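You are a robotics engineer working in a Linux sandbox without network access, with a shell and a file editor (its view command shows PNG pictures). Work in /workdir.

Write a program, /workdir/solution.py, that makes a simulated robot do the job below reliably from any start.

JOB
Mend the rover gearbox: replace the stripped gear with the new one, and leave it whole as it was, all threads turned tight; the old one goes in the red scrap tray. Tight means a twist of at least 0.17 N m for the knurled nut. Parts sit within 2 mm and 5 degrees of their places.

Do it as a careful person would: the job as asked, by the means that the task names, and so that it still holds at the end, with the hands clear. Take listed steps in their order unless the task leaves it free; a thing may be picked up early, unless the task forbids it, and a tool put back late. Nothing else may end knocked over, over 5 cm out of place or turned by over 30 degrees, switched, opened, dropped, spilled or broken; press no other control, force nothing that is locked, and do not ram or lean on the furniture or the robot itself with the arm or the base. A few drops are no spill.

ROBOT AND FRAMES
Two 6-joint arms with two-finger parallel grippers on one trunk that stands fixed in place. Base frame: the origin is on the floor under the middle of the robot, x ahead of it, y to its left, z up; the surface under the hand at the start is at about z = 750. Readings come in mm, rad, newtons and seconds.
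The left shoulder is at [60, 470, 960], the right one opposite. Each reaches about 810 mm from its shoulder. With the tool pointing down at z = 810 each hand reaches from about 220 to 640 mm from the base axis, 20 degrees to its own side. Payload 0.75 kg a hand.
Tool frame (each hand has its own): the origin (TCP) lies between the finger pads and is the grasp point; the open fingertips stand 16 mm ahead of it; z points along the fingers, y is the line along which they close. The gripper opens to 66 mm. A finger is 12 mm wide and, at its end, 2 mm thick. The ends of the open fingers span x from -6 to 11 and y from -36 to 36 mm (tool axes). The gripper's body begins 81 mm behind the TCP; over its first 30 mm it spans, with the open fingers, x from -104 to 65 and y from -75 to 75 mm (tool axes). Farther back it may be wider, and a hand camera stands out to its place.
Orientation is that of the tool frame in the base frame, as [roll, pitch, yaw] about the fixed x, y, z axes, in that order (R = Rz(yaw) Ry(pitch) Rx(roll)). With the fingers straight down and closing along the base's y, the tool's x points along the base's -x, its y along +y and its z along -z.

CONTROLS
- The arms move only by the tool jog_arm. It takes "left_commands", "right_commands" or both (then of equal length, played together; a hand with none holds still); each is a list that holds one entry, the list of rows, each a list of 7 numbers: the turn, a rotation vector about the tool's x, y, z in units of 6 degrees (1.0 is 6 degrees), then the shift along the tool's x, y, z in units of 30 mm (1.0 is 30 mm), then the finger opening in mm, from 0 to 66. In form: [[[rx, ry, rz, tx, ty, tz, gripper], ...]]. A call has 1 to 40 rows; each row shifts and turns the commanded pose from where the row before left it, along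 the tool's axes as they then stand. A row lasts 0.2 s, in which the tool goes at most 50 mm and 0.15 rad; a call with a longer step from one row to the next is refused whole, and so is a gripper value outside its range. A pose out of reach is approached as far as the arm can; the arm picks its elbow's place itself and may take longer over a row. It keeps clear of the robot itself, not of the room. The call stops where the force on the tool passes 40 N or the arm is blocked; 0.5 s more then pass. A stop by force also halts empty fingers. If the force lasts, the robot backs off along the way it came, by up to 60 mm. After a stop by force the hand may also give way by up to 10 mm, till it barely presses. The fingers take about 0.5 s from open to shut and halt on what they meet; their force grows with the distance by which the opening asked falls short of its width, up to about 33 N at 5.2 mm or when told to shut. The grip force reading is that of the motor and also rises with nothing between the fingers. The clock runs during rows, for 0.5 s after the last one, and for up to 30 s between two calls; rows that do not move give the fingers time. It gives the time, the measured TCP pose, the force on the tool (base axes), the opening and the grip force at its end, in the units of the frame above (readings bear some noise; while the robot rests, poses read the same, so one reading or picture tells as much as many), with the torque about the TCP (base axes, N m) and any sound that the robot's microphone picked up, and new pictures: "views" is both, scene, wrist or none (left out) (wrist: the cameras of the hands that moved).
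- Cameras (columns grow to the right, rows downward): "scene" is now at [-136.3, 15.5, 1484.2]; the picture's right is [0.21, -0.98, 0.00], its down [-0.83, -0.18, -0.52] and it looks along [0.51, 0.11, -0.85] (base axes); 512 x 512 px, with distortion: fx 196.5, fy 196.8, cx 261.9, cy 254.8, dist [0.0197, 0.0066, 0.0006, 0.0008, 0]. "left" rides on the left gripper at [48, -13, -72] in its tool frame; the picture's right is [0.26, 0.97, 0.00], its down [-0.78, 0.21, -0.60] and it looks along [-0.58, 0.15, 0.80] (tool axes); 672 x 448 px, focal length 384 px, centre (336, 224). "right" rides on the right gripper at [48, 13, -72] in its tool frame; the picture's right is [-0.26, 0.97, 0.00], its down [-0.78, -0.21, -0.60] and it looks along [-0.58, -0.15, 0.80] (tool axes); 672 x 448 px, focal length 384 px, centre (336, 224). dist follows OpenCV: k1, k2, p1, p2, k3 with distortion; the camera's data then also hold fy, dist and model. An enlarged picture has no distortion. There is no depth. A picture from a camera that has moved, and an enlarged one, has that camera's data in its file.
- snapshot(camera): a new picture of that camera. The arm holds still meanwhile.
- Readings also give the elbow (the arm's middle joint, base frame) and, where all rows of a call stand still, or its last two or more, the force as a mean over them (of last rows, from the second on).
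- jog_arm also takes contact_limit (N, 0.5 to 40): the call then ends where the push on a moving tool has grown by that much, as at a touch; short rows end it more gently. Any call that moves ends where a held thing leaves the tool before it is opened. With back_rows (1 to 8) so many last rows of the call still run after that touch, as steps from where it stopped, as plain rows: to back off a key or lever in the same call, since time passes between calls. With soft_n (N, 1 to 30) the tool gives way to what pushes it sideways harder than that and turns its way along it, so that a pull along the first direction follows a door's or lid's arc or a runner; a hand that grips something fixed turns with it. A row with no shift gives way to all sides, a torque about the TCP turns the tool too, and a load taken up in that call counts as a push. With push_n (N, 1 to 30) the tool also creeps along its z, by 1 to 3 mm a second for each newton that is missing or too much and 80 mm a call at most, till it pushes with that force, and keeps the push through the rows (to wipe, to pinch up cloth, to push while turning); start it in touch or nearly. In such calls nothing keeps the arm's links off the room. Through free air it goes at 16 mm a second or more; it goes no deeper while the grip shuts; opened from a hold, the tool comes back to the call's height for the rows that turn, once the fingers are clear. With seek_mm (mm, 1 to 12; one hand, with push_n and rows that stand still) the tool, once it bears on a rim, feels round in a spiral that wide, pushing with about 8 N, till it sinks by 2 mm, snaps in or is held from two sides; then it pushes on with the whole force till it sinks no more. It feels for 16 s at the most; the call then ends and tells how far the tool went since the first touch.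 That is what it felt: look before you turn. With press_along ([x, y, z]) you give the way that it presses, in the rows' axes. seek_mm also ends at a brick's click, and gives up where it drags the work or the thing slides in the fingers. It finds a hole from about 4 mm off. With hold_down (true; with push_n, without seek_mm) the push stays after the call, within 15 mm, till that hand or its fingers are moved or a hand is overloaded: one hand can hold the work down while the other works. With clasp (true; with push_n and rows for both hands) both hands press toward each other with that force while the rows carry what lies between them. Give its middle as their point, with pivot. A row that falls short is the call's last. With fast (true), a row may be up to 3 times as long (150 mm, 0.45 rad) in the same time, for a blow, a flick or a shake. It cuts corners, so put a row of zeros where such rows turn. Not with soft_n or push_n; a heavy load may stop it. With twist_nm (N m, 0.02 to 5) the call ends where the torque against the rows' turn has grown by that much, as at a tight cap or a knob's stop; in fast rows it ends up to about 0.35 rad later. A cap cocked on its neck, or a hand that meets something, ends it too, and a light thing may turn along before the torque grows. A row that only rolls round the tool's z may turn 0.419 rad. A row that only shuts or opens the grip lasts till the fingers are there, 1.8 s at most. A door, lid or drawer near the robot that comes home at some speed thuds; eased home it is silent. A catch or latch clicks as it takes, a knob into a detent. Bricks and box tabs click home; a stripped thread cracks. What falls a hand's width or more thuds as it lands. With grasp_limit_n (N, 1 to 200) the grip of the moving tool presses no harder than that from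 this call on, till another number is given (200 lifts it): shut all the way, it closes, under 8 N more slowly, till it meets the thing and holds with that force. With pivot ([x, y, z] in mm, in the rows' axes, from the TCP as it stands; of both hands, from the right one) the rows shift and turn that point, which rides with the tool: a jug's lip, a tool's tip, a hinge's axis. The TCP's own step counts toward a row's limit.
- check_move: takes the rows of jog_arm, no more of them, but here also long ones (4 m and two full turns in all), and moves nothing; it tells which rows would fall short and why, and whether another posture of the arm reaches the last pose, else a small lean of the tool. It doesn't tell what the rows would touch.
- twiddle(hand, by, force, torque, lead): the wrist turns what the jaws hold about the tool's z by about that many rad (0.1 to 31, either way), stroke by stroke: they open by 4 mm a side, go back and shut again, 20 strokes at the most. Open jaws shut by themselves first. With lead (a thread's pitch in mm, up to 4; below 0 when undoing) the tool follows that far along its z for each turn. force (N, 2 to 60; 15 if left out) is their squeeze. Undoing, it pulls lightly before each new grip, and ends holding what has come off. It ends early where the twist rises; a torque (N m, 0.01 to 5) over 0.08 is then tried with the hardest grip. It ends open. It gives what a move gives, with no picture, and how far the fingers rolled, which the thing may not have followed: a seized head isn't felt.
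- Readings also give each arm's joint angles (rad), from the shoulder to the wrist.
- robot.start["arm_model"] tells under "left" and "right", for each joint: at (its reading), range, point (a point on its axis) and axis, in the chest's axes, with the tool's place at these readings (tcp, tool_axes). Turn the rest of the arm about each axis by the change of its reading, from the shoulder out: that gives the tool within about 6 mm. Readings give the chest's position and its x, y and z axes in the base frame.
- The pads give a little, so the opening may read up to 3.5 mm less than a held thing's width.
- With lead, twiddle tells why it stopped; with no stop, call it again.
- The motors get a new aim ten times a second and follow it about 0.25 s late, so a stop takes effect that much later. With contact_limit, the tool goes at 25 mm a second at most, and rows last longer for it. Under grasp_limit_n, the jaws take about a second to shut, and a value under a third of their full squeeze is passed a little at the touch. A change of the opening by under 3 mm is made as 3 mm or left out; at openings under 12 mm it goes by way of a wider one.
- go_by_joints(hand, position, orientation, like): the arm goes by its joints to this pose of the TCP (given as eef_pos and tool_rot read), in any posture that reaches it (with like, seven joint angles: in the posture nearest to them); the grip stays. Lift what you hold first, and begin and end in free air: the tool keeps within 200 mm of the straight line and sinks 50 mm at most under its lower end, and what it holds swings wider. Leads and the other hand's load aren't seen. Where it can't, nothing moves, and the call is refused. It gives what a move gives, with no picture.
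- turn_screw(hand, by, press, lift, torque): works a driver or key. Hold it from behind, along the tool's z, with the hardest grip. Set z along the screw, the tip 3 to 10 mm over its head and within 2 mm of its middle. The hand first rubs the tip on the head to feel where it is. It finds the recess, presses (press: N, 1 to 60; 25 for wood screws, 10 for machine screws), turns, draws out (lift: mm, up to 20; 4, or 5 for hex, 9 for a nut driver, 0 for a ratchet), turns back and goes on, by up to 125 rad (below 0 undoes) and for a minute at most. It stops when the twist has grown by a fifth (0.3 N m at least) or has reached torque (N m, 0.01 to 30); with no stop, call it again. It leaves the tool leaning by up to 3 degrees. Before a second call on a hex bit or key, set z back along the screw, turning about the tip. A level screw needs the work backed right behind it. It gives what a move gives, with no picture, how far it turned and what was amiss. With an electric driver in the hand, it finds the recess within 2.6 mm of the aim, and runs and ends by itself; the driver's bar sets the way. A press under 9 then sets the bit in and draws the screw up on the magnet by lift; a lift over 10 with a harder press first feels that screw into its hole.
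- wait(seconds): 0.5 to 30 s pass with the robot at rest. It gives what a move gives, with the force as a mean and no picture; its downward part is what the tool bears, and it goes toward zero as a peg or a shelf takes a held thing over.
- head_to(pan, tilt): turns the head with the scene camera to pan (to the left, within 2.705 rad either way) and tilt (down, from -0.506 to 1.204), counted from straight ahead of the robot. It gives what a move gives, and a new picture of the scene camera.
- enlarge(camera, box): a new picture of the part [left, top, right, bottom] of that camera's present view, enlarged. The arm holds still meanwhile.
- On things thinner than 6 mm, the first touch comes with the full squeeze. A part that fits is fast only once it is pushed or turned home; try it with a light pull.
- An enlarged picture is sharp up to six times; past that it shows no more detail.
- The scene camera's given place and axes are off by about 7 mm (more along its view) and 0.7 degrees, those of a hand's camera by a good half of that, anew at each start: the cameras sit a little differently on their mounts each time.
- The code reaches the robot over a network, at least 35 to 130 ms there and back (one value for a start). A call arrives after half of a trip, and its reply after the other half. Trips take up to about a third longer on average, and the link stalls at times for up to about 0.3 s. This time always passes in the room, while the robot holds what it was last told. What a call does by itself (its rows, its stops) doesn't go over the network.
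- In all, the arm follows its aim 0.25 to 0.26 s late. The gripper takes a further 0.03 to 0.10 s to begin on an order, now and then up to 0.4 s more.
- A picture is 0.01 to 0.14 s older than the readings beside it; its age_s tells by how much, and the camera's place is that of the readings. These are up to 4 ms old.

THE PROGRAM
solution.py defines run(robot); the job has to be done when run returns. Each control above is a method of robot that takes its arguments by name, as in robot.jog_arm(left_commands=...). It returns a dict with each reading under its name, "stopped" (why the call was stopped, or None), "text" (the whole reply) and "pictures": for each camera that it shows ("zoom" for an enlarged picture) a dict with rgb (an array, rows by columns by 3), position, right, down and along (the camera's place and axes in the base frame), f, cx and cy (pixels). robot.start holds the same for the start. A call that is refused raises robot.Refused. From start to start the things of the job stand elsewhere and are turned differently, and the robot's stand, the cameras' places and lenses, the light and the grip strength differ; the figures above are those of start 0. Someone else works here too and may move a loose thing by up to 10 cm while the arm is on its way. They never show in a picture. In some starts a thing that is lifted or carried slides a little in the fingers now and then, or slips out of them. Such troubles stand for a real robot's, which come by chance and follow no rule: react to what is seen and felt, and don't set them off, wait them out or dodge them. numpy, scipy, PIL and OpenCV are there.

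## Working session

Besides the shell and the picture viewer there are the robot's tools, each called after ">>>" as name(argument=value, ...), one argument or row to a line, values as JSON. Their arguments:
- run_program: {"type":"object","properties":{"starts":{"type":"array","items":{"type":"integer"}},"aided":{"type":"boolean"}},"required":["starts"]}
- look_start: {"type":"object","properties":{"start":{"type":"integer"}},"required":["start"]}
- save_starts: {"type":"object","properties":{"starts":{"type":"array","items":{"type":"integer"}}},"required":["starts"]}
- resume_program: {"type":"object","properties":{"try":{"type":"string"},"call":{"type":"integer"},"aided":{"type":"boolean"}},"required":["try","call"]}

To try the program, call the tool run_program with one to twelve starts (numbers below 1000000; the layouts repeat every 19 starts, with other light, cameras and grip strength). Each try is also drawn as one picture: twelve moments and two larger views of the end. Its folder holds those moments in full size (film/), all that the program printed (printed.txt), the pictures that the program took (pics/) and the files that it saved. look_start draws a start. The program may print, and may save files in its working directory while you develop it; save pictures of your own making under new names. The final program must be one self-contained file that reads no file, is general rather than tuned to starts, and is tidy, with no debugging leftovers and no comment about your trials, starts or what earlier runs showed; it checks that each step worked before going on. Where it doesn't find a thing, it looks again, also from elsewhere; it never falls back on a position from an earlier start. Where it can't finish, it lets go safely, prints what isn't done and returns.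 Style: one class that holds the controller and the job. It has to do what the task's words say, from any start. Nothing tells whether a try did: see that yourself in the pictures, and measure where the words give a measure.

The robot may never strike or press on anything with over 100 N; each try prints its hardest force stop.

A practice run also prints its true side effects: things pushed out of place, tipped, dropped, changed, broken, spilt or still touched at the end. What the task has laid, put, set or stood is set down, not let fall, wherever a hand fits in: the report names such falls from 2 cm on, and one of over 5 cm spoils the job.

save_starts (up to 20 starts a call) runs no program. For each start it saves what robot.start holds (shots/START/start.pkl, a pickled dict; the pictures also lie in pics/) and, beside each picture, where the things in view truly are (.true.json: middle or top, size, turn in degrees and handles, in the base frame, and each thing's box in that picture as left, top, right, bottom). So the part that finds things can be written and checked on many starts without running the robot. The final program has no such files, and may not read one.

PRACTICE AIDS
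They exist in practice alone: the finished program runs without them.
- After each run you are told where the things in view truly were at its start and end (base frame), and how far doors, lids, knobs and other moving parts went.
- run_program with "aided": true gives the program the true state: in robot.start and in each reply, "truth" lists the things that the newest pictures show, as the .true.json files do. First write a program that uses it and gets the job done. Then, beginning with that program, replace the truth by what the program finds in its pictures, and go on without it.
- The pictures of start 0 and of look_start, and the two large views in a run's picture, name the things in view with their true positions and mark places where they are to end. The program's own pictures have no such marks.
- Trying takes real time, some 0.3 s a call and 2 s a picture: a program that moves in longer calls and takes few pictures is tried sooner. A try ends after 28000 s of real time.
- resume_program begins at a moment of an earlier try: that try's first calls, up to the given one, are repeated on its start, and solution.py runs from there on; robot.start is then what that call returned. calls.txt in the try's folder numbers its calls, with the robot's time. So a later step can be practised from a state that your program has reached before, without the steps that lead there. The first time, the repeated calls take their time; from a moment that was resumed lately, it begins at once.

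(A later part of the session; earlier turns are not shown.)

```bash
cd /workdir; sed -n 205,275p src/e_job.py; echo ------; cat src/d_control.py
```

```text
        places, room = places[::3, ::3].reshape(-1, 3), room[::3, ::3].ravel()
        cost = np.hypot(places[:, 0] + 90, places[:, 1] - 150 * arm.side) + 15 * np.maximum(0, 52 - room)
        for k in np.argsort(cost):
            for yaw in (0,) if part.shape is part.kind else self.toward(arm, places[k]) + np.array([1.3, -1.3]):
                place = upright(*places[k], yaw)
                if room[k] > 32 and places[k, 0] < 60 and self.stance(arm, part, place, in_hand, 10) is not None and suits(place):
                    return place
        raise RuntimeError(f"there is no room on the table for the {part.name}")

    # ------------------------------------------------------------------------------------- handling

    def refresh(self, view, part):
        """Measure the pose of a part that is about to be taken, or has just been let go."""
        if part.state == "loose":
            seen = self.spot(view, part)
        else:
            tilt, rise = (0.005, 1.0) if part.state == "seated" else (0.02, 2.5)
            fit = self.fit_near(view, part, part.pose, spread((tilt, tilt, 0.1 if part.shape is GEAR else 0.01), (1, 1, rise)))
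            seen = fit.good
            if seen:
                part.pose = fit.pose
        if not seen:
            part.state = "lost"
            raise LookupError(f"the {part.name} is not where it was")

    def reach_for(self, arm, part, in_hand):
        """Bring the open fingers round a part, looking again on the way."""
        self.make_way(arm)
        arm.grip = part.shape.opening
        for height in (45, 10, 0):
            before, form = part.pose, part.shape
            grasp = self.stance(arm, part, upright(*part.pose[:3, 3], yaw_of(part.pose)), in_hand, 0, -10)
            if grasp is None:
                raise LookupError(f"the {part.name} cannot be taken as planned")
            pose = shifted(grasp, height * (-grasp[:3, 2] if form.lying else UP))
            if height > 10:
                self.travel(arm, pose)
            else:
                self.approach(arm, pose, 0.6 + 0.2 * height)
            if height:
                self.refresh(self.look(arm), part)
            if np.linalg.norm((part.pose - before)[:2, 3]) > 14:
                part.state = "lost"
                raise LookupError(f"the {part.name} has been moved")
            if part.shape is not form:
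                raise LookupError(f"the {part.name} does not lie as it seemed to")

    def shut_on(self, arm, part):
        """Shut the fingers, check that the part is between them, and note how it lies there."""
        self.jog(arm, self.easing_rows(arm) + self.grip_rows(arm, 0))
        if abs(self.gap(arm) - part.shape.width + 1) > 4:
            self.jog(arm, self.release_rows(arm, part.shape))
            self.lift(arm, 50, 15)
            raise LookupError(f"the fingers missed the {part.name}")
        part.in_hand = inverse(self.tool(arm)) @ part.pose
        part.in_hand[1, 3] -= apply(part.in_hand, (0, 0, part.shape.grip))[1]

    def take(self, arm, part, in_hand):
        self.reach_for(arm, part, in_hand)
        self.shut_on(arm, part)
        rise = 20 if part.state == "loose" else part.shape.entry + 8
        if part is self.old_gear and part.state != "loose":
            self.new_gear.seat = upright(0, AXLE_Y, GEAR_Z, yaw_of(part.pose))
        arm.held, part.state = part, "held"
        self.lift(arm, rise)
        self.look(arm)

    def fetch(self, part, goals, arms=None, leans=LEANS):
        """Take a part so that it can be put at the goals, by way of another place on the table if need be."""
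        arm, in_hand = self.plan(part, [part.pose, *goals], arms, leans)
        if arm is None:
------
# ---------------------------------------------------------------------------------------- the job

TABLE_Z = 750.0
TRAVEL_Z = 175.0
LOOKOUTS = [(30, 130, -1.2), (10, -130, 1.2), (-150, 130, -1.5), (-150, -100, 1.5), (-140, 160, 1.5), (-140, -100, -1.5),
            (-60, 260, 0), (-60, -230, 0), (-60, 0, 0)]
WORK_AREA = np.array([[200.0, -330.0, TABLE_Z], [200.0, 380.0, TABLE_Z], [620.0, 0.0, TABLE_Z]])
SURVEY_AREA = np.array([[-200.0, -300.0, 0.0], [-200.0, 390.0, 0.0], [130.0, 0.0, 0.0]])
PLATFORM = hull(corners((-300, -700, 0), (180, 700, 835)))
LEANS = np.arange(0, 0.56, 0.025)
ASLANT = np.array([0.72, -0.72])
BACK_OFF = np.array([0.0, -0.032, -0.02, 0.0, 0.052, 0.0])
ASIDE = np.array([0.014, 0.0, 0.0, 0.0, 0.0, 0.0])
SLACK = np.array([0.0, -0.021, -0.018, 0.0, 0.006, 0.0])
STROKE = 2.9
THREAD = 6 * 2 * np.pi
TIGHT = 0.17


class GearboxRepair:
    """Controls both arms and does the job.

    A thing that is not where it was thought to be raises LookupError, upon which it is looked for
    and the step is begun again. A step that cannot be done raises RuntimeError.
    """

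    def __init__(self, robot):
        self.robot, self.now = robot, dict(robot.start)
        chest = from_axes(self.now["chest axes"], self.now["chest position"])
        self.arms = []
        for name, side in (("left", 1), ("right", -1)):
            arm = SimpleNamespace(
                name=name, side=side, chain=chain_of(self.now["arm_model"][name], chest), grip=OPEN, held=None,
                base=np.eye(4), offsets=np.zeros(6), mount=camera_mount(side), mount_doubt=spread(0.007, 4.5),
                sights=[], postures=np.zeros((0, 6)), ripple=np.zeros((0, 6)), lag=np.zeros(3), skew=np.zeros(3),
                astray=np.zeros(6), parked=False)
            self.take_up_command(arm)
            self.arms.append(arm)
        self.base, self.head = np.eye(4), None
        self.things = [
            SimpleNamespace(name=name, kind=form, forms=[form], shape=form, seat=seat, pose=seat, state=state, undone=0.0, searches=0)
            for name, form, seat, state in (
                ("left nut", NUT, upright(0, STUD_Y, NUT_Z), "seated"), ("right nut", NUT, upright(0, -STUD_Y, NUT_Z), "seated"),
                ("cover", COVER, upright(0, 0, COVER_Z), "seated"), ("old gear", GEAR, upright(0, AXLE_Y, GEAR_Z), "seated"),
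                ("new gear", GEAR, upright(0, AXLE_Y, GEAR_Z), "lost"), ("scrap tray", TRAY, None, "lost"))]
        *self.nuts, self.cover, self.old_gear, self.new_gear, self.tray = self.things
        self.new_gear.pose = self.tray.pose = np.eye(4)

    # ------------------------------------------------------------------------- readings and motion

    def call(self, control, **arguments):
        reply = getattr(self.robot, control)(**arguments)
        self.now.update({key: value for key, value in reply.items() if key != "pictures"})
        return reply

    def joints(self, arm):
        return np.array(self.now[arm.name + "_joint angles"])[JOINTS]

    def gap(self, arm):
        return self.now[arm.name + "_finger_gap"]

    def twist(self, arm):
        """The torque with which the hand turns what it holds clockwise, as seen from above."""
        return self.now[arm.name + "_wrist_torque"][2]

    def true_joints(self, arm, joints):
        return joints + arm.offsets + likeness(joints, arm.postures)[0] @ arm.ripple

    def tool(self, arm, joints=None):
        """Where the tool truly is at these joint readings, or now, as far as the hand's camera has told."""
        return arm.base @ forward(arm.chain, self.true_joints(arm, self.joints(arm) if joints is None else joints))[0]

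    def joints_for(self, arm, pose):
        """The joint readings at which the tool truly has this pose, or None if it cannot get there."""
        true = backward(arm.chain, inverse(arm.base) @ pose)
        if true is None:
            return None
        joints = 2 * true - self.true_joints(arm, true)
        joints += true - self.true_joints(arm, joints)
        inside = (joints > arm.chain.limits[:, 0] + 0.03) & (joints < arm.chain.limits[:, 1] - 0.03)
        return joints if inside.all() and joints[2] > STRAIGHT_ELBOW else None

    def toward(self, arm, place):
        """The bearing of a place from the arm's shoulder."""
        ray = np.asarray(place)[:2] - apply(arm.base, arm.chain.shoulder)[:2]
        return np.arctan2(ray[1], ray[0])

    def reaching(self, arm, pose):
        """The joint readings for a pose, leaning about the pads as far as the arm needs to get there."""
        pads = frame(place=apply(pose, (0, 0, PAD_Z)))
        bearing = self.toward(arm, pads[:3, 3])
        for lean in np.arange(0, 0.8, 0.004):
            leaning = frame(rotation_by(lean * np.array([np.sin(bearing), -np.cos(bearing), 0])))
            joints = self.joints_for(arm, pads @ leaning @ inverse(pads) @ pose)
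            if joints is not None:
                return joints
        raise RuntimeError(f"the {arm.name} hand cannot reach {pose[:3, 3].round()}")

    def take_up_command(self, arm):
        """Go on from the measured pose, after the robot has ended a move by itself."""
        arm.goal = self.joints(arm)
        arm.command = forward(arm.chain, arm.goal)[0]

    def rows_to(self, arm, joints, step=35.0):
        """Rows that take the tool along a straight line to the pose of these joint readings."""
        end = forward(arm.chain, joints)[0][:3, 3] + arm.lag
        start, spin = arm.command[:3, 3].copy(), joints - arm.goal
        turn = np.abs(spin[5] - spin[0]) + np.abs(spin[3]) + np.abs(spin[1] + spin[2] + spin[4])
        count = max(1, int(np.ceil(max(np.linalg.norm(end - start) / step, turn / 0.11))))
        rows = []
        for share in np.arange(1, count + 1) / count:
            facing = rotation_by(arm.skew) @ forward(arm.chain, arm.goal + share * spin)[0][:3, :3]
            pose = frame(facing, start + share * (end - start))
            rows.append([*(twist_of(inverse(arm.command) @ pose) / ROW_UNITS).tolist(), arm.grip])
            arm.command = pose
        arm.goal = joints
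        return rows

    def roll_of(self, arm, joints):
        """The wrist's angle about the tool's z, which is clockwise as seen from above."""
        return joints[5] * np.sign(arm.chain.axes[5] @ arm.chain.tool[:3, 2])

    def roll_rows(self, arm, roll, step=0.41, pivot=(0, 0, 0)):
        """Rows that turn the tool about its z, or a line beside it, until the wrist stands at this angle."""
        turn = roll - self.roll_of(arm, arm.goal)
        count = int(abs(turn) / step) + 1
        arm.goal, arm.command = np.r_[arm.goal[:5], self.roll_of(arm, np.full(6, roll))], arm.command @ turned_about(pivot, turn)
        return [[0.0, 0.0, float(turn / count / ROW_UNITS[2]), 0.0, 0.0, 0.0, arm.grip]] * count

    def grip_rows(self, arm, opening, count=2):
        arm.grip = float(opening)
        return [[0.0] * 6 + [arm.grip]] * count

    def easing_rows(self, arm):
        """Rows that centre the command in the joints' slack, so that the tool neither pushes nor sags."""
        return self.rows_to(arm, self.joints(arm) - arm.astray + SLACK / 2)

    def release_rows(self, arm, form):
        return self.easing_rows(arm) + self.grip_rows(arm, form.opening)

    def jog(self, arm, rows, **options):
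        """Play rows, and tell whether all of them were played."""
        arm.parked = False
        for first in range(0, len(rows), 40):
            try:
                reply = self.call("jog_arm", **{arm.name + "_commands": [rows[first:first + 40]]}, **options)
                cut_short = reply["stopped"] or any("out of reach" in key for key in reply)
            except self.robot.Refused:
                cut_short = True
            if cut_short:
                self.take_up_command(arm)
                break
        if arm.held and self.gap(arm) < arm.held.shape.width - 6:
            self.lose(arm)
        return not cut_short

    def lose(self, arm):
        part, arm.held = arm.held, None
        part.state, part.pose = "lost", self.tool(arm) @ part.in_hand
        self.may_have_tipped(part)
        raise LookupError(f"the {part.name} slipped from the fingers")

    def move(self, arm, *poses, step=35.0):
        return self.jog(arm, [row for pose in poses for row in self.rows_to(arm, self.reaching(arm, pose), step)])

    def lift(self, arm, height, step=7.0):
        """Rise straight up from where the tool is, and tell how far it got. The command first takes up the joints' slack."""
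        tool = self.tool(arm)
        joints = [self.reaching(arm, shifted(tool, UP * rise)) - arm.astray + SLACK for rise in (0, height)]
        self.jog(arm, self.rows_to(arm, joints[0]) + self.rows_to(arm, joints[1], step))
        return self.tool(arm)[2, 3] - tool[2, 3]

    def travel(self, arm, pose):
        """Go to a pose by way of the travelling height, unless it is straight above or below."""
        ends = self.tool(arm), pose
        far = np.linalg.norm((ends[0] - pose)[:2, 3]) > 15 or abs(wrapped(yaw_of(ends[0]) - yaw_of(pose))) > 0.4
        way = [shifted(end, UP * (TRAVEL_Z - end[2, 3])) for end in ends if far and end[2, 3] < TRAVEL_Z - 5]
        for _ in range(3):
            if self.move(arm, *way, pose):
                return
            way = [shifted(self.tool(arm), UP * 30)] + way[-1:]
        raise RuntimeError(f"the {arm.name} arm is blocked")

    def approach(self, arm, pose, within=0.5, tries=5):
        """Come down on a pose. Friction makes the joints trail their command, so they always arrive
        from the same side, and what they still miss by is added to the command for the next try."""
        joints = self.reaching(arm, pose)
        pose, change = self.tool(arm, joints), np.zeros(3)
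        for _ in range(tries):
            rows = [row for detour in (BACK_OFF, BACK_OFF + ASIDE, BACK_OFF) for row in self.rows_to(arm, joints + detour)]
            self.jog(arm, rows + self.rows_to(arm, joints, 11))
            tool, arm.astray = self.tool(arm), self.joints(arm) - joints
            miss, skew = ((pose - tool)[:3, 3], rotation_vector(pose @ inverse(tool))) @ arm.base[:3, :3]
            askew = np.linalg.norm(skew) > 0.012 + 0.004 * within
            arrived = np.hypot(*miss[:2]) < within and abs(miss[2]) < within + 0.7 and not askew
            change = miss * (0.5 * UP if arrived else 0.5 if miss @ change < 0 else 0.9)
            arm.lag, arm.skew = np.clip(arm.lag + change, -20, 20), np.clip(arm.skew + askew * skew, -0.03, 0.03)
            if arrived:
                return True
        return False

    def lower(self, arm, pose, beyond=3.0, lead=4.0):
        """Lower the tool towards a pose until something stops it, and tell how far above the pose that is.
        The command never leads the tool by more than a few millimetres, which keeps the push light."""
        left = self.tool(arm)[2, 3] - pose[2, 3]
        while True:
            aim = max(left - lead, -beyond)
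            self.move(arm, shifted(pose, UP * aim), step=3)
            before, left = left, self.tool(arm)[2, 3] - pose[2, 3]
            if before - left < 0.6 or aim == -beyond or self.now[arm.name + "_ft_force"][2] > 5 + 2.5 * lead:
                return left

    def feel_for_hole(self, arm):
        """Let the robot search in a spiral until the held part slips over its pin."""
        down = {"press_along": (-UP @ self.tool(arm)[:3, :3]).tolist()}
        if self.jog(arm, self.grip_rows(arm, 0, 3), push_n=8, seek_mm=4, **down):
            # The spiral has left the command somewhere unknown. A stop on contact brings it back to the tool.
            self.take_up_command(arm)
            self.jog(arm, [[0.0] * 3 + [0.06 * each for each in down["press_along"]] + [0.0]] * 6, contact_limit=1)

    def park(self, arm):
        """Take a hand aside, out of the other's way and of the head's view."""
        if not arm.parked:
            tool = self.tool(arm)
            if arm.sights and tool[2, 3] < TRAVEL_Z - 5:
                self.move(arm, shifted(tool, UP * (TRAVEL_Z - tool[2, 3])))
            arm.grip = OPEN
            arm.parked = self.jog(arm, self.rows_to(arm, backward(arm.chain, pointing_down((280, 420 * arm.side, 1010), 0))))

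    def make_way(self, arm):
        self.park(self.arms[arm is self.arms[0]])

    # --------------------------------------------------------------------------------- calibrating

    def gearbox(self, without=None):
        """The housing with the parts that are in it. Those that have play only hide what lies behind them."""
        parts = [part for part in self.things if part.state in ("seated", "on pins") and part is not without]
        whole = joined([(np.eye(4), HOUSING)] + [(part.pose, part.shape) for part in parts])
        whole.edges = joined([(np.eye(4), HOUSING)] + [
            (part.seat, HUB if part.shape is GEAR else part.shape) for part in parts if part.state == "seated"]).edges
        return whole

    def calibrate(self, arm):
        """Fit joint offsets, the arm's place and the camera's mount to all sights of the gearbox."""
        count = len(arm.sights)
        arm.postures = np.array([sight.joints for sight in arm.sights])
        arm.ripple = np.vstack([arm.ripple, np.zeros((count - len(arm.ripple), 6))])
        doubt = block_diag(np.eye(6) * 0.04 ** 2, np.eye(3) * 9.0 ** 2, arm.mount_doubt,
                           np.kron(likeness(arm.postures, arm.postures) + np.eye(count) * 0.0008 ** 2, np.eye(6)))
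        noise = block_diag(*[sight.noise for sight in arm.sights])
        for _ in range(3):
            slopes, misses = np.zeros((6 * count, len(doubt))), []
            state = np.r_[arm.offsets, arm.base[:3, 3] - self.base[:3, 3], twist_of(inverse(arm.seen_mount) @ arm.mount),
                          (likeness(arm.postures, arm.postures) @ arm.ripple).ravel()]
            for k, sight in enumerate(arm.sights):
                camera, rows = self.camera_slopes(arm, sight.joints)
                slopes[6 * k:6 * k + 6, :15], slopes[6 * k:6 * k + 6, 15 + 6 * k:21 + 6 * k] = rows, rows[:, :6]
                misses.append(twist_of(sight.camera @ inverse(camera)))
            arm.gain = slopes.T @ np.linalg.inv(slopes @ doubt @ slopes.T + noise)
            pull = arm.gain @ (np.ravel(misses) + slopes @ state)
            state, arm.ripple = doubt @ pull, pull[15:].reshape(count, 6)
            arm.offsets, arm.base, arm.mount = state[:6], shifted(self.base, state[6:9]), arm.seen_mount @ motion(state[9:15])
        arm.gain = arm.gain @ slopes

    def camera_slopes(self, arm, joints):
        """The camera's pose at these readings, and its twist for each of the calibrated numbers."""
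        pose, twists = forward(arm.chain, self.true_joints(arm, joints))
        camera = arm.base @ pose @ arm.mount
        return camera, np.c_[spatial(arm.base) @ twists, np.eye(6)[:, 3:], spatial(camera)]

    def camera_doubt(self, arm):
        """Where the camera is expected to be, and the covariance of that."""
        joints = self.joints(arm)
        camera, rows = self.camera_slopes(arm, joints)
        shared = block_diag(np.eye(6) * 0.04 ** 2, np.eye(3) * 9.0 ** 2, arm.mount_doubt)
        doubt = rows @ shared @ rows.T + rows[:, :6] @ rows[:, :6].T * (0.004 ** 2 + 0.0015 ** 2)
        if arm.sights:
            link = np.c_[rows @ shared, rows[:, :6] @ np.kron(likeness(joints, arm.postures), np.eye(6))]
            doubt = doubt - link @ arm.gain @ link.T
        return camera, doubt + spread(0.001, 0.3)

    def anchor(self, arm, view):
        """Fit the gearbox in a hand's picture and renew the arm's calibration with it."""
        camera, doubt = self.camera_doubt(arm)
        gearbox, starts = self.gearbox(), []
        if self.cover.state == "seated":
            seat = self.cover.seat
            standing = moved_solids(inverse(seat), self.gearbox(self.cover).solids[len(HOUSING.solids):])
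            starts = search_slab(view, COVER, inverse(camera) @ seat, moved_doubt(inverse(seat), doubt), standing)
            starts = [start @ inverse(seat) for start in starts]
        fit = best_fit(view, gearbox, inverse(camera), doubt * 2, starts, 40)
        if fit.support < 20 or fit.share < 0.38:
            return False
        noise = np.linalg.inv(fit.information + np.linalg.inv(spread(0.05, 10))) + spread(0.0008, 0.1)
        arm.sights.append(SimpleNamespace(joints=self.joints(arm), camera=inverse(fit.pose), noise=noise))
        self.calibrate(arm)
        return True

    def measure_mount(self, arm):
        """Find out how the camera sits on the hand, from the fingers as they show against the table."""
        picture = self.robot.start["pictures"][arm.name]
        for place in ((330, 250, 980), (300, 150, 930), (350, 350, 930)):
            fit = find_fingers(view_of(picture), self.gap(arm), arm.mount, moved_doubt(arm.mount, arm.mount_doubt))
            if fit.share > 0.6:
                arm.seen_mount = arm.mount = inverse(fit.pose)
                information = spatial(arm.mount).T @ fit.information @ spatial(arm.mount)
                arm.mount_doubt = np.linalg.inv(np.linalg.inv(arm.mount_doubt) + information) + spread(0, 0.15)
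                return
            self.make_way(arm)
            self.jog(arm, self.rows_to(arm, backward(arm.chain, pointing_down(np.multiply(place, (1, arm.side, 1)), 0))))
            picture = self.call("snapshot", camera=arm.name)["pictures"][arm.name]
        raise RuntimeError(f"the {arm.name} camera does not show the fingers")

    def find_gearbox(self):
        """Find the gearbox with the head; from then on places are given in its frame."""
        whole, seat = self.gearbox(), self.cover.seat
        standing = moved_solids(inverse(seat), self.gearbox(self.cover).solids[len(HOUSING.solids):])
        for pan in (0.0, 0.3, -0.3):
            self.head = view_of(self.call("head_to", pan=pan, tilt=0.95)["pictures"]["scene"])
            wide = self.overview(WORK_AREA * (1, 1 + 2 * abs(pan), 1))
            for place in patches(wide, COVER, TABLE_Z + COVER_Z, (400, 0), 500):
                doubt, fits = spread((0.015, 0.015, 0.03), (8, 8, 10)), []
                near = self.overview(apply(place, corners((-50, -130, -COVER_Z), (50, 130, 20))))
                for yaw in (0, np.pi):
                    expected = inverse(near.camera) @ place @ upright(0, 0, 0, yaw)
                    starts = [start @ inverse(seat) for start in search_slab(near, COVER, expected, doubt, standing)]
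                    fits.append(best_fit(near, whole, expected @ inverse(seat), doubt, starts))
                fit = max(fits, key=lambda each: each.merit)
                if fit.share > 0.38:
                    self.base = inverse(near.camera @ fit.pose)
                    return
        raise RuntimeError("the gearbox was not found")

    def get_bearings(self, arm):
        """Calibrate an arm from two sights of the closed gearbox, taken well above it."""
        self.make_way(arm)
        arm.base = self.base.copy()
        for back in (0, 50, 100, 25, 75):
            for x, y, yaw in ((-10, 90, -1.4), (-60, 70, -0.8)):
                place = np.array([x, y * arm.side, 0]) * (1 + back / 90) + UP * 205
                pose = pointing_down(place, yaw * arm.side)
                if len(arm.sights) < 2 and self.within_lean(arm, pose, 0.5):
                    self.move(arm, pose)
                    self.look(arm)

    def within_lean(self, arm, pose, lean):
        ray = pose[:3, 3] + UP * WRIST_TO_TCP * np.cos(lean) - apply(arm.base, arm.chain.shoulder)
        return np.hypot(np.hypot(*ray[:2]) - WRIST_TO_TCP * np.sin(lean), ray[2]) < REACH - 10
```

```bash
cd /workdir; cat dev/hook.py dev/lib.py dev/e6.py dev/e9.py dev/ed.py; ls runs | tail -30
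```

```text
# ======== development hooks ========
import pickle, os, time, traceback
np.set_printoptions(suppress=True, linewidth=200)
def log(*a):
    with open('log.txt', 'a') as f: print(*a, file=f)
_best_fit = best_fit
FITS = []
def best_fit(view, part, expected, doubt, *a, **k):
    f = _best_fit(view, part, expected, doubt, *a, **k); FITS.append((f, f.pose, expected, doubt)); del FITS[:-20]
    return f
def r1(x, n=1): return np.round(x, n).tolist()
class Dev(GearboxRepair):
    ncall = 0
    def call(self, control, **a):
        self.ncall += 1
        try: r = GearboxRepair.call(self, control, **a)
        except Exception as e: log(self.ncall, 'REFUSED', repr(e)); self.ncall -= 1; raise
        if r.get('heard'): log(self.ncall, 'HEARD', r['heard'])
        with open('trace.txt', 'a') as f:
            f.write(f"--- {self.ncall} {control} " + str({k: (len(v[0]) if 'commands' in k else v) for k, v in a.items()}) + '\n' + r['text'] + '\n')
        if r.get('stopped'): log(self.ncall, control, 'STOPPED', r['stopped'])
        if any('out of reach' in k for k in r): log(self.ncall, 'OUT OF REACH')
        if r.get('pictures'):
            st = {k: v for k, v in self.__dict__.items() if k not in ('robot', 'head')}
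            pickle.dump(dict(reply=r, state=st), open(f'v{self.ncall:04d}.pkl', 'wb'))
        return r
    def jog(self, arm, rows, **o):
        try: return GearboxRepair.jog(self, arm, rows, **o)
        finally:
            if arm.sights: self.say(arm, f'  jog{len(rows)}')
    def anchor(self, arm, view):
        t = self.tool(arm)[:3, 3]; ok = GearboxRepair.anchor(self, arm, view); fit, pose, exp, doubt = FITS[-1]
        d = twist_of(inverse(pose) @ exp)
        log(self.ncall, ' sight', arm.name[0], 'OK' if ok else '--', round(fit.support), round(fit.share, 2), r1(np.degrees(d[:3]), 2), r1(apply(motion(d), t) - t), 'maha', round(float(d @ np.linalg.solve(doubt, d)), 1))
        return ok
    def measure_hold(self, arm, view):
        p = arm.held; b = p.in_hand; ok = GearboxRepair.measure_hold(self, arm, view); fit = FITS[-1][0]; g = (0, 0, p.shape.grip)
        log(self.ncall, ' hold', p.name, 'OK' if ok else 'FAILED', round(fit.support), round(fit.share, 2), 'grip point', r1(apply(p.in_hand, g), 2), 'moved', r1(apply(p.in_hand, g) - apply(b, g), 2), 'tilt', r1(np.degrees(p.in_hand[:2, 2])), 'turned', r1(np.degrees(rotation_vector(p.in_hand @ inverse(b)))))
        self.truth(p)
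        return ok
    def fit_near(self, view, thing, place, doubt, form=None, tries=24):
        f = GearboxRepair.fit_near(self, view, thing, place, doubt, form, tries)
        if f.share > (.2 if tries > 6 else .3): log(self.ncall, ' fit', thing.name + ('' if f.shape is thing.kind else '/' + str([f.shape is x for x in thing.kind.tipped].index(True))), 'OK' if f.good else '--', round(f.support), round(f.share, 2), r1(f.pose[:3, 3]), 'yaw', r1(np.degrees(yaw_of(f.pose))), 'tilt', r1(np.degrees(f.pose[:2, 2])), 'from', r1(place[:3, 3]))
        if f.good: self.truth(thing)
        return f
    def say(self, arm, tag=''):
        t = self.tool(arm); n = arm.name; g = arm.base @ forward(arm.chain, self.true_joints(arm, arm.goal))[0]
        log(self.ncall, tag, n[0], r1(t[:3, 3]), 'miss', r1(t[:3, 3] - g[:3, 3]), r1(np.degrees(rotation_vector(t @ inverse(g)))), 'tilt', r1(np.degrees(t[:2, 2])), 'yaw', round(np.degrees(yaw_of(t)), 1), 'roll', round(self.roll_of(arm, self.joints(arm)), 2), 'gap', self.gap(arm), 'F', self.now[n + '_ft_force'], self.now[n + '_wrist_torque'][2], 'lag', r1(arm.lag), 't', self.now['t'])
    def check(self, tag):
        log('CHECK', tag, 'call', self.ncall, 't', self.now['t'])
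        pickle.dump({k: v for k, v in self.__dict__.items() if k not in ('robot',)}, open(f'ck_{tag}.pkl', 'wb'))
    def persist(self, step, part):
        self.check(step.__name__ + '_' + part.name.replace(' ', '_')); return GearboxRepair.persist(self, step, part)
    def load(self, path):
        self.__dict__.update(pickle.load(open('/workdir/runs/' + path, 'rb')))
        for t in self.things:
            t.kind = dict(nut=NUT, cover=COVER, gear=GEAR, tray=TRAY)[t.name.split()[-1]]
            t.shape = min([t.kind] + t.kind.tipped, key=lambda f: abs(f.grip - t.shape.grip) if hasattr(f, 'grip') else 0)
            t.forms = [t.kind] + t.kind.tipped * (len(getattr(t, 'forms', [])) > 1); t.searches = getattr(t, 'searches', 0)
    def truth(self, thing):
        T = self.now.get('truth') or []; T = T['things'] if isinstance(T, dict) else T
        name = {'old gear': 'stripped gear', 'cover': 'gearbox cover'}.get(thing.name, 'knurled nut' if thing.kind is NUT else thing.name)
        c = np.round(inverse(self.base)[:2, 3] / 50 - (.4, .9)) * 50 + (20, 45)
        o = [(r1(np.array(t['centre']) - (*c, 750 + thing.shape.height / 2)), t.get('yaw'), t.get('tilt')) for t in T if t['name'] == name]
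        if o: log('      truth', o)
def traced(name):
    inner = getattr(GearboxRepair, name)
    def f(self, *a, **k):
        log('##', self.ncall, name, [getattr(x, 'name', None) or (r1(x[:3, 3]) if getattr(x, 'shape', 0) == (4, 4) else '') for x in a]); t = time.process_time()
        try: r = inner(self, *a, **k)
        except Exception as e:
            log('## raised', name, repr(e))
            if type(e) not in (LookupError, RuntimeError): log(traceback.format_exc())
            raise
        if name == 'plan': log('##   ->', r[0] and (r[0].name, r1(np.degrees(tilt_of(r[1])))), round(time.process_time() - t, 1), 's')
        if name in ('free_spot',): log('##   ->', r1(r[:3, 3]), round(time.process_time() - t, 1), 's')
        if name in ('lower', 'approach', 'lift', 'slide_home', 'comes_off'): log('##   ->', name, r if isinstance(r, (bool, np.bool_)) else round(r, 1))
        if name == 'tighten' and r: log('##   -> TIGHT undone', round(a[1].undone, 2), 'twist', self.twist(a[0]), 'drag', a[2], 'z', r1(self.tool(a[0])[2, 3]))
        return r
    f.__name__ = name; setattr(Dev, name, f)
for _n in 'take set_down put_in unscrew screw_on tighten find plan free_spot lower approach lift let_go get_bearings slide_home feel_for_hole start_thread comes_off scrap put_aside grip_nut check_tray withdraw turn_up'.split():
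    if hasattr(GearboxRepair, _n): traced(_n)
import sys,glob,pickle,time
sys.path[:0]=['/workdir','/workdir/dev']
open('/workdir/dev/_all.py','w').write(''.join(open(f).read() for f in sorted(glob.glob('/workdir/src/[a-z]_*.py'))));exec(compile(open('/workdir/dev/_all.py').read(),'/workdir/dev/_all.py','exec'))
from mont import mont
np.set_printoptions(suppress=True,linewidth=200)
def draw(view,pose,part,scale=1,im=None,col=(0,0,255)):
    if im is None: im=cv2.resize(view.rgb[:,:,::-1].copy(),None,fx=scale,fy=scale,interpolation=cv2.INTER_CUBIC)
    ok=in_sight(view,pose,part.edges[:,:3],part.solids)
    for u in project(view,apply(pose,part.edges[ok,:3])): cv2.circle(im,tuple((((u+.5)*scale-.5)*16).round().astype(int)),12,col,-1,cv2.LINE_AA,4)
    return im
def load(run,n):
    d=pickle.load(open(f'/workdir/runs/{run}/v{n:04d}.pkl','rb'));j=GearboxRepair.__new__(GearboxRepair);j.__dict__.update(d['state']);pass
    name,pic=list(d['reply']['pictures'].items())[-1];j.robot=SimpleNamespace(snapshot=lambda **k:d['reply'],enlarge=lambda **k:d['reply'])
    return j,({a.name:a for a in j.arms}.get(name)),pic
def load2(run,n):
    j,a,pic=load(run,n)
    for t in j.things:
        t.kind=dict(nut=NUT,cover=COVER,gear=GEAR,tray=TRAY)[t.name.split()[-1]]
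        t.shape=min([t.kind]+t.kind.tipped,key=lambda f:abs(f.grip-t.shape.grip) if hasattr(f,'grip') else 0)
        t.forms=[t.kind]+t.kind.tipped*(len(getattr(t,'forms',[]))>1); t.searches=getattr(t,'searches',0)
    return j,a,pic
def truth(j,thing):
    T=j.now.get('truth') or []; T=T['things'] if isinstance(T,dict) else T
    name={'old gear':'stripped gear','cover':'gearbox cover'}.get(thing.name,'knurled nut' if thing.kind is NUT else thing.name)
    c=np.round(inverse(j.base)[:2,3]/50-(.4,.9))*50+(20,45)
    return [np.array(t['centre'])-(*c,750+thing.shape.height/2) for t in T if t['name']==name]
def run(robot):
    j = Dev(robot)
    try: j.mend(); log('END', j.now['t'])
    except Exception: log(traceback.format_exc()); print(traceback.format_exc()[-200:])
def resume(robot, ck):
    j = Dev.__new__(Dev); j.robot = robot; j.load(ck); j.now.update({k: v for k, v in robot.start.items() if k != 'pictures'}); return j
def true_yaw(j, arm, n):
    r = j.call('snapshot', camera=arm.name); T = r['truth']; T = T['things'] if isinstance(T, dict) else T
    c = apply(inverse(j.base), n.seat[:3, 3])
    t = min([t for t in T if t['name'] == 'knurled nut'], key=lambda t: np.linalg.norm(t['centre'] - c))
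    return t.get('yaw')
def probe(j, n, roll=0.0, upto=0.34, steps=22):
    arm = j.nut_arm(n); j.grip_nut(arm, n, roll); out = []; last = None
    for k in range(steps):
        y = true_yaw(j, arm, n)
        out.append(('' if y == last else f'[{y:.0f}] ') + f"{j.twist(arm)*100:.0f}"); last = y
        if abs(j.twist(arm)) > upto: break
        j.turn_nut(arm, n, j.roll_of(arm, arm.goal) + 0.025)
    j.jog(arm, j.release_rows(arm, NUT)); j.lift(arm, 30, 15)
    print(n.name, ' '.join(out), '->', true_yaw(j, arm, n))
def run(robot):
    import glob
    try:
        for f in glob.glob('/workdir/runs/027_*/ck_check_tray_old_gear.pkl'):
            if abs(pickle.load(open(f, 'rb'))['now']['t'] - robot.start['t']) < 0.7: break
        print(f); j = resume(robot, f[14:])
        for k in (0, 1, 0, 1): probe(j, j.nuts[k], 0.3 * k)
    except Exception: print(traceback.format_exc())
def sub(path, old, new):
    path='/workdir/src/'+path; s=open(path).read(); assert s.count(old)==1,(path,old,s.count(old)); open(path,'w').write(s.replace(old,new))
def swap(path, start, end, new):
    path='/workdir/src/'+path; s=open(path).read(); a=s.index(start); b=s.index(end,a+1) if end else len(s); open(path,'w').write(s[:a]+new+s[b:])
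019_start58
019_start60
019_start61
019_start62
019_start74
020_start52
021_start52
022_start52
023_start52
024_start52
025_start52
026_start52
027_start100
027_start101
027_start102
027_start103
027_start104
027_start105
027_start106
027_start107
027_start108
027_start109
027_start56
027_start61
028_start107
029_start107
030_start52
031_start106
032_start106
033_start106
```

```bash
cd /workdir; for r in 031_start106 032_start106 033_start106; do echo == $r; ls runs/$r | head -20; cat runs/$r/printed.txt; done; grep -n "TIGHT" runs/027_start*/log.txt; cat dev/lg.py
```

```text
== 031_start106
calls.txt
film
film.png
log.txt
pics
printed.txt
solution.py
trace.txt
v0396.pkl
v0399.pkl
v0401.pkl
v0403.pkl
v0405.pkl
v0407.pkl
v0409.pkl
v0411.pkl
v0413.pkl
v0415.pkl
v0417.pkl
v0419.pkl
right nut [(np.float64(-0.003), 0.13, 62.0), (np.float64(-0.0), 0.34, 62.0), (np.float64(0.017), 0.33, 61.0), (np.float64(0.042), 0.38, 60.0), (np.float64(0.059), 0.38, 60.0), (np.float64(0.079), 0.39, 60.0), (np.float64(0.098), 0.37, 60.0), (np.float64(0.12), 0.34, 59.0), (np.float64(0.138), 0.34, 59.0), (np.float64(0.161), 0.34, 59.0), (np.float64(0.178), 0.28, 59.0), (np.float64(0.201), 0.27, 59.0), (np.float64(0.222), 0.24, 59.0), (np.float64(0.241), 0.26, 59.0), (np.float64(0.26), 0.22, 59.0), (np.float64(0.283), 0.2, 59.0)]
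left nut [(np.float64(-0.002), -0.06, 87.0), (np.float64(0.009), 0.15, 86.0), (np.float64(0.024), 0.17, 86.0), (np.float64(0.044), 0.14, 85.0), (np.float64(0.061), 0.2, 84.0), (np.float64(0.086), 0.23, 82.0), (np.float64(0.105), 0.2, 82.0), (np.float64(0.124), 0.15, 82.0), (np.float64(0.143), 0.16, 82.0), (np.float64(0.166), 0.22, 82.0), (np.float64(0.183), 0.19, 82.0), (np.float64(0.202), 0.23, 82.0), (np.float64(0.222), 0.23, 81.0), (np.float64(0.241), 0.23, 80.0), (np.float64(0.262), 0.23, 79.0), (np.float64(0.279), 0.27, 79.0)]
== 032_start106
calls.txt
film
film.png
log.txt
pics
printed.txt
solution.py
trace.txt
v0324.pkl
v0326.pkl
v0328.pkl
v0330.pkl
v0332.pkl
v0334.pkl
v0336.pkl
v0338.pkl
v0340.pkl
v0342.pkl
v0344.pkl
v0346.pkl
left nut gap 23.2 -0.009/-0.09/87 -0.009/0.09/87 0.014/0.16/87 0.028/0.18/87 0.051/0.17/87 0.072/0.13/87 0.093/0.16/87 0.106/0.21/87 0.127/0.24/87 0.147/0.31/86 0.166/0.35/86 0.183/0.38/86 0.201/0.35/85 0.222/0.39/84
   after release 83.0
left nut gap 23.2 -0.016/0.01/83 -0.009/0.31/83 0.007/0.25/83 0.026/0.30/83 0.047/0.28/83 0.066/0.17/83 0.089/0.27/83 0.105/0.23/83 0.127/0.20/83 0.152/0.18/83 0.168/0.16/83 0.190/0.15/83 0.215/0.12/83 0.230/0.24/83
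   after release 83.0
left nut gap 23.5 -0.004/0.01/83 0.002/0.24/82 0.023/0.26/82 0.038/0.19/82 0.065/0.21/82 0.082/0.15/82 0.101/0.14/82 0.119/0.16/82 0.140/0.18/82 0.157/0.22/82 0.181/0.26/82 0.194/0.29/82 0.213/0.34/82 0.232/0.37/82
   after release 81.0
== 033_start106
calls.txt
film
film.png
log.txt
pics
printed.txt
solution.py
trace.txt
v0394.pkl
v0398.pkl
v0400.pkl
v0402.pkl
v0404.pkl
v0406.pkl
v0408.pkl
v0410.pkl
v0412.pkl
v0414.pkl
v0416.pkl
v0418.pkl
/workdir/runs/027_start106/ck_check_tray_old_gear.pkl
left nut [87] -2 [86] 16 [85] 19 [83] 21 [82] 25 17 19 15 18 [81] 21 22 [80] 26 [79] 28 [78] 29 [77] 31 [76] 34 [75] 37 -> 75.0
right nut [62] -8 16 16 23 31 34 29 [61] 33 [59] 40 -> 59.0
left nut [75] -7 29 [73] 36 -> 73.0
right nut [59] -5 18 15 16 15 22 28 35 -> 59.0
runs/027_start100/log.txt:648:##   -> TIGHT undone 0.18 twist 0.33 drag 0.05 z 122.3
runs/027_start100/log.txt:793:##   -> TIGHT undone -0.18 twist 0.36 drag 0.07 z 120.3
runs/027_start101/log.txt:660:##   -> TIGHT undone -0.06 twist 0.37 drag 0.06 z 121.4
runs/027_start101/log.txt:800:##   -> TIGHT undone -0.2 twist 0.36 drag 0.07 z 120.2
runs/027_start102/log.txt:621:##   -> TIGHT undone -0.08 twist 0.34 drag 0.06 z 120.1
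runs/027_start102/log.txt:755:##   -> TIGHT undone -0.23 twist 0.35 drag 0.06 z 120.7
runs/027_start103/log.txt:638:##   -> TIGHT undone 0.1 twist 0.33 drag 0.05 z 121.2
runs/027_start103/log.txt:799:##   -> TIGHT undone -0.25 twist 0.34 drag 0.06 z 123.9
runs/027_start104/log.txt:616:##   -> TIGHT undone -0.04 twist 0.38 drag 0.08 z 120.7
runs/027_start104/log.txt:748:##   -> TIGHT undone -0.37 twist 0.35 drag 0.05 z 118.9
runs/027_start105/log.txt:652:##   -> TIGHT undone -0.1 twist 0.34 drag 0.06 z 120.2
runs/027_start105/log.txt:785:##   -> TIGHT undone -0.32 twist 0.36 drag 0.06 z 122.7
runs/027_start106/log.txt:597:##   -> TIGHT undone -0.04 twist 0.35 drag 0.06 z 120.9
runs/027_start106/log.txt:737:##   -> TIGHT undone -0.3 twist 0.35 drag 0.06 z 118.6
runs/027_start108/log.txt:626:##   -> TIGHT undone -1.3 twist 0.39 drag 0.06 z 121.2
runs/027_start108/log.txt:751:##   -> TIGHT undone -0.31 twist 0.4 drag 0.07 z 120.2
runs/027_start109/log.txt:577:##   -> TIGHT undone -0.12 twist 0.43 drag 0.06 z 120.9
runs/027_start109/log.txt:706:##   -> TIGHT undone -0.14 twist 0.36 drag 0.06 z 118.9
runs/027_start56/log.txt:668:##   -> TIGHT undone 0.08 twist 0.36 drag 0.08 z 120.4
runs/027_start56/log.txt:831:##   -> TIGHT undone -0.28 twist 0.37 drag 0.07 z 119.4
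runs/027_start61/log.txt:649:##   -> TIGHT undone 0.13 twist 0.38 drag 0.07 z 119.3
runs/027_start61/log.txt:814:##   -> TIGHT undone -1.29 twist 0.35 drag 0.07 z 121.4
#!/usr/bin/env python3
# lg.py RUN from to [level]: compact log between call numbers. level 0: steps; 1: + fits; 2: + jogs; 3: + sights
import sys,re,glob
run=glob.glob('/workdir/runs/'+sys.argv[1]+'*')[0]; a,b=int(sys.argv[2]),int(sys.argv[3]); lv=int(sys.argv[4]) if len(sys.argv)>4 else 1
n=0; out=[]
for l in open(run+'/log.txt'):
    l=l.rstrip(); m=re.match(r'(?:## )?(\d+) ',l)
    if m: n=int(m[1])
    if not a<=n<=b: continue
    l=re.sub(r' +',' ',l).replace(', ',',').replace("'",'').replace('-0.0,','0,').replace('0.0,','0,') if False else re.sub(r' +',' ',l).replace(', ',',').replace("'",'')
    l=re.sub(r'(\d)\.0\b',r'\1',l)
    if re.match(r'## (\d+ (approach|lift|lower|plan|free_spot|let_go|comes_off|slide_home|tighten|grip_nut)|-> (approach|lift))',l): continue
    if ' jog' in l and 'STOPPED' not in l:
        if lv<2: continue
        l=re.sub(r' miss (\[\S*\]) \[\S*\]',r' m\1',l); l=re.sub(r' lag \S* t \S*| yaw \S*','',l)
    elif ' sight ' in l:
        if lv<3: continue
    elif ' fit ' in l or ' hold ' in l:
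        if lv<1 and 'FAILED' not in l and ' -- ' not in l: continue
        l=re.sub(r' from .*| moved \S*| turned \S*','',l).replace('grip point ','')
    elif l.startswith(' truth'):
        if lv<1: continue
        t=re.findall(r'\((\[\S*?\],[^)]*)\)',l)
        if len(t)>1:
            t=[x for x in t if not re.match(r'\[0,-?72,99\]',x)] or t
        if out: out[-1]+=' T'+' '.join(t)
        continue
    l=l.replace('; the commanded pose is now the measured one','').replace('jog_arm STOPPED stopped in','STOP')
    out.append(l)
print('\n'.join(x[:170] for x in out))
```

```bash
cd /workdir; cat src/a_geom.py | head -60; sed -n 1,400p src/b_shapes.py
```

```text
"""Mend the rover gearbox: swap the stripped gear for the new one and close the box again.

Lengths are in mm. Places are given in the gearbox's own frame: the origin lies on the table under
the middle of the cover, y runs along the cover from the output gear to the motor, and z is up.
"""
from contextlib import suppress
from itertools import product
from types import SimpleNamespace

import cv2
import numpy as np
from scipy.linalg import block_diag
from scipy.spatial import ConvexHull
from scipy.spatial.transform import Rotation

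# ---------------------------------------------------------------------------------- rigid motions

UP = np.array([0.0, 0.0, 1.0])


def frame(rotation=np.eye(3), place=(0, 0, 0)):
    pose = np.eye(4)
    pose[:3, :3], pose[:3, 3] = rotation, place
    return pose


def rotation_by(vector):
    return cv2.Rodrigues(np.array(vector, float))[0]


def rotation_vector(pose):
    return Rotation.from_matrix(pose[:3, :3]).as_rotvec()


def motion(twist):
    """The pose for a rotation vector followed by a shift, six numbers in all."""
    return frame(rotation_by(twist[:3]), twist[3:])


def twist_of(pose):
    return np.r_[rotation_vector(pose), pose[:3, 3]]


def inverse(pose):
    return frame(pose[:3, :3].T, -pose[:3, :3].T @ pose[:3, 3])


def apply(pose, points):
    return np.asarray(points, float) @ pose[:3, :3].T + pose[:3, 3]


def shifted(pose, shift):
    return frame(pose[:3, :3], pose[:3, 3] + shift)


def upright(x, y, z=0.0, yaw=0.0):
    return frame(rotation_by(UP * yaw), (x, y, z))


def turned_about(point, angle):
# ----------------------------------------------------------------------------------------- shapes
# An edge point is a row of nine numbers: its place, its tangent, and the change of colour expected
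# from the left of the tangent (the inside of an outline that runs anticlockwise) to its right.
# A solid is convex, and is given by the rows (normal, offset) of its faces.

ANY, DARK, LIGHT = (0, 0, 0), (0.58, 0.58, 0.58), (-0.58, -0.58, -0.58)
GREEN, RED = (0.5, -0.8, 0.3), (-0.5, 0.6, 0.6)


def line(start, end, count, cue=ANY):
    start, way = np.array(start, float), np.subtract(end, start)
    along = (np.arange(count)[:, None] + 0.5) / count
    return np.c_[start + way * along, np.tile(np.r_[way / np.linalg.norm(way), cue], (count, 1))]


def circle(y, z, radius, count, cue=ANY, x=0.0):
    angle = (np.arange(count) + 0.5) * 2 * np.pi / count
    cos, sin = np.cos(angle), np.sin(angle)
    return np.c_[x + radius * cos, y + radius * sin, z + 0 * cos, -sin, cos, np.tile(np.r_[0, cue], (count, 1))]


def rectangle(half_x, half_y, z, pitch, cue=ANY, corner=0.0):
    x, y = half_x - corner, half_y - corner
    sides = [((half_x, -y), (half_x, y)), ((x, half_y), (-x, half_y)),
             ((-half_x, y), (-half_x, -y)), ((-x, -half_y), (x, -half_y))]
    return np.vstack([line((*a, z), (*b, z), int(np.hypot(*np.subtract(a, b)) / pitch), cue) for a, b in sides])


def on_each_tooth(*edges):
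    return np.vstack([moved_edges(upright(0, 0, 0, angle), np.vstack(edges)) for angle in np.arange(0, 6.2, TOOTH)])


def flanks(z):
    return on_each_tooth(line((22, -1.7, z), (24.9, -0.4, z), 2), line((24.9, 0.4, z), (22, 1.7, z), 2))


def hull(points):
    return np.unique(ConvexHull(points).equations.round(6), axis=0)


def corners(low, high):
    return np.array([(x, y, z) for x in (low[0], high[0]) for y in (low[1], high[1]) for z in (low[2], high[2])], float)


def block(half_x, half_y, bottom, top):
    return hull(corners((-half_x, -half_y, bottom), (half_x, half_y, top)))


def post(y, radius, bottom, top):
    return hull(np.vstack([circle(y, z, radius, 16)[:, :3] for z in (bottom, top)]))


def moved_edges(pose, edges):
    return np.c_[apply(pose, edges[:, :3]), edges[:, 3:6] @ pose[:3, :3].T, edges[:, 6:]]


def moved_solids(pose, solids, grown=0.0):
    return [solid @ inverse(pose) - (0, 0, 0, grown) for solid in solids]


def hidden(points, eye, solids):
    """Which of the points a solid hides from the eye."""
    result = np.zeros(len(points), bool)
    for solid in solids:
        outside = points @ solid[:, :3].T + solid[:, 3] + 0.4
        rate = (eye - points) @ solid[:, :3].T + 1e-9
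        crossing = -outside / rate
        enters = np.where(rate < 0, crossing, 0).max(1)
        result |= np.where(rate > 0, crossing, 1).min(1) > np.maximum(enters, 0)
    return result


def distance_to(points, solids):
    """A lower bound on each point's distance from the solids."""
    return np.min([(points @ solid[:, :3].T + solid[:, 3]).max(1) for solid in solids], axis=0)


def shape(edges, solids, lying=False, **more):
    return SimpleNamespace(edges=np.vstack(edges), solids=solids, lying=lying, **more)


def joined(placed):
    """One shape from pairs of a pose and a shape."""
    return shape([moved_edges(pose, part.edges) for pose, part in placed],
                 [solid for pose, part in placed for solid in moved_solids(pose, part.solids)])


def tipped(form, underside, tilt, grip):
    """A round part as it rests on the table with its top tipped towards -x. The pads take it at grip along its axis."""
    turn = frame(rotation_by((0, -tilt, 0)))
    edges = np.vstack([form.edges, moved_edges(frame(np.diag([1.0, -1.0, -1.0])), np.vstack(underside))])
    heights, pads = apply(turn, edges[:, :3])[:, 2], apply(turn, (0, 0, grip))
    pose = shifted(turn, (-pads[0], 0, -heights.min()))
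    return shape([moved_edges(pose, edges)], moved_solids(pose, form.solids), round=True, lying=tilt < 3,
                 height=np.ptp(heights), width=form.width, opening=OPEN, grip=pads[2] - heights.min(), pad=3.0, entry=0.0,
                 period=2 * np.pi if tilt < 3 else TOOTH, ends=[pose, pose @ upright(0, 0, form.height)])


OPEN = 66.0
STUD_Y, AXLE_Y, IDLER_Y = 72.0, -20.0, 15.0
GEAR_Z, COVER_Z, NUT_Z = 77.0, 89.2, 99.2
TOOTH = 2 * np.pi / 24
PAD_Z = 10.0
LEAFLET_X = 104.0

HOUSING = shape(
    [rectangle(40.05, 100.15, 1.0, 6, DARK, 10), rectangle(28.1, 84.1, 65.2, 6, ANY, 8), rectangle(28.1, 84.1, 59, 6, ANY, 8),
     circle(AXLE_Y, 77, 8.2, 20), circle(AXLE_Y, 97, 1.9, 10), circle(IDLER_Y, 95, 1.9, 10)]
    + [circle(y, z, radius, count) for y in (STUD_Y, -STUD_Y) for z, radius, count in ((89.2, 6.2, 16), (106.5, 2.2, 10))],
    [block(40, 100, 0, 5), block(28, 84, 59, 65.2), block(20, 70, 5, 59), post(IDLER_Y, 21, 66, 77),
     post(STUD_Y, 7, 65, 89), post(-STUD_Y, 7, 65, 89)])
TRAY = shape([rectangle(59.7, 49.7, 29.8, 5), rectangle(59.7, 49.7, 0.3, 5, RED)], [block(59.7, 49.7, 0, 29.8)],
             round=False, half=(60, 50), height=30.0, period=np.pi)
TRAY_FLOOR = 4.0
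TRAY_WALLS = [hull(corners(low, (60, 50, 30)) * (side, side, 1)) for low in ((55, -50, 0), (-60, 45, 0)) for side in (-1, 1)]

# A part is held across its width, with the pads at the height "grip" and its axis at the tool's x = "pad".
# It looks the same after a turn by "period", and meets its pins when it is "entry" above its seat.
COVER = shape(
    [rectangle(26, 84, 10, 4.5, GREEN), rectangle(26, 84, 0.2, 4.5, GREEN), circle(IDLER_Y, 10, 3.45, 12, DARK),
     circle(AXLE_Y, 10, 8.4, 24), circle(STUD_Y, 10, 3.3, 10, DARK), circle(-STUD_Y, 10, 3.3, 10, DARK)],
    [block(26, 84, 0, 10)], round=False, half=(26, 84),
    height=10.0, width=52.0, opening=OPEN, grip=7.5, pad=3.5, period=2 * np.pi, entry=23.0)
NUT = shape([circle(0, 14, 11.55, 36), circle(0, 12.85, 12.6, 36), circle(0, 14, 3.28, 18)],
            [post(0, 12.5, 3.5, 12.5), post(0, 8.5, 0, 13.9)],
            round=True, height=14.0, width=25.0, opening=45.0, grip=10.0, pad=3.0, period=TOOTH, entry=7.5)
HUB = shape([circle(0, 35, 7.35, 28), circle(0, 34.3, 8.05, 28), circle(0, 35, 3.1, 18, DARK)], [post(0, 8, 0, 34)])
GEAR = shape([HUB.edges, circle(0, 10, 20.9, 36, LIGHT), circle(0, 10, 21.55, 36, DARK), flanks(9.8)],
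             [*HUB.solids, post(0, 25, 0, 9.3)],
             round=True, height=35.0, width=16.0, opening=36.0, grip=27.0, pad=2.5, period=TOOTH, entry=20.0)

# How a nut or a gear may lie after a fall. The edges that show then are given for the part turned over.
COLLAR = [circle(0, 0, 3.28, 18), circle(0, 0, 8.12, 24), circle(0, -0.52, 8.87, 24),
          circle(0, -2.93, 11.55, 36), circle(0, -4.08, 12.6, 36)]
GEAR_BACK = [circle(0, 0, 3.1, 18, DARK), circle(0, 0, 20.9, 36), flanks(-0.2),
             on_each_tooth(*[line((24.9, y, -9), (24.9, y, -1), 2) for y in (-0.4, 0.4)]),
             circle(0, -10.3, 8, 28), *[line((0, y, -33), (0, y, -11), 20) for y in (-8, 8)]]
NUT.tipped = [tipped(NUT, COLLAR, np.pi, 3.5), tipped(NUT, COLLAR, np.pi / 2, 8.5)]
GEAR.tipped = [tipped(GEAR, GEAR_BACK, 2.17, 25)]
COVER.tipped = TRAY.tipped = []


def finger_edges(gap):
    """The outline of both fingers as the hand's camera sees it, in the tool frame."""
    edges = []
    for side in (-1, 1):
        far, tip, pad, back, near = (np.array([x, side * (gap / 2 + y), z]) for x, y, z in (
            (-18.13, 4.7, -30), (-1.33, 0, 15.7), (8.34, 0, 16), (8.34, 2.06, 16), (14.67, 15.4, -15)))
        for start, end, count in ((far, tip, 22), (tip, pad, 12), (back, near, 22)):
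            edges.append(line(*(start, end)[::-side], count, DARK)[1:-1])
    return np.vstack(edges)


def finger_corners(gap):
    """The corners of each finger and of its carrier, in the tool frame."""
    finger = np.vstack([corners((-1.4, 0, 16), (8.4, 2.1, 16)), corners((-29, 0, -60), (24, 35, -60))])
    carrier = corners((-29, 0, -81), (27, 38, -43))
    return [(piece + (0, gap / 2, 0)) * (1, side, 1) for side in (-1, 1) for piece in (finger, carrier)]


def hand_points(gap):
    """Points that fill the fingers, the camera and the underside of the gripper's body, in the tool frame."""
    pieces = finger_corners(gap) + [corners((25, -40, -81), (68, 40, -58)), corners((-104, -75, -86), (65, 75, -81))]
    grid = np.mgrid[-100:68:9, -72:73:9, -82:16:8].reshape(3, -1).T
    return np.vstack(pieces + [grid[distance_to(grid, [hull(piece) for piece in pieces]) < 0]])


def holding(form, lean, turn=0.0):
    """A part's pose in the frame of a tool that holds it, leaning about the line along which it closes."""
    tool = upright(0, 0, form.grip, turn) @ pointing_down((0, 0, 0), 0, (0, -lean, 0)) @ frame(place=(-form.pad, 0, -PAD_Z))
    return inverse(tool)


def camera_mount(side):
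    axes = [(0.256 * side, 0.9667, 0), (-0.7756, 0.2055 * side, -0.5968), (-0.577, 0.1527 * side, 0.8023)]
    return from_axes(axes, (48.4, -12.7 * side, -72.8))
```

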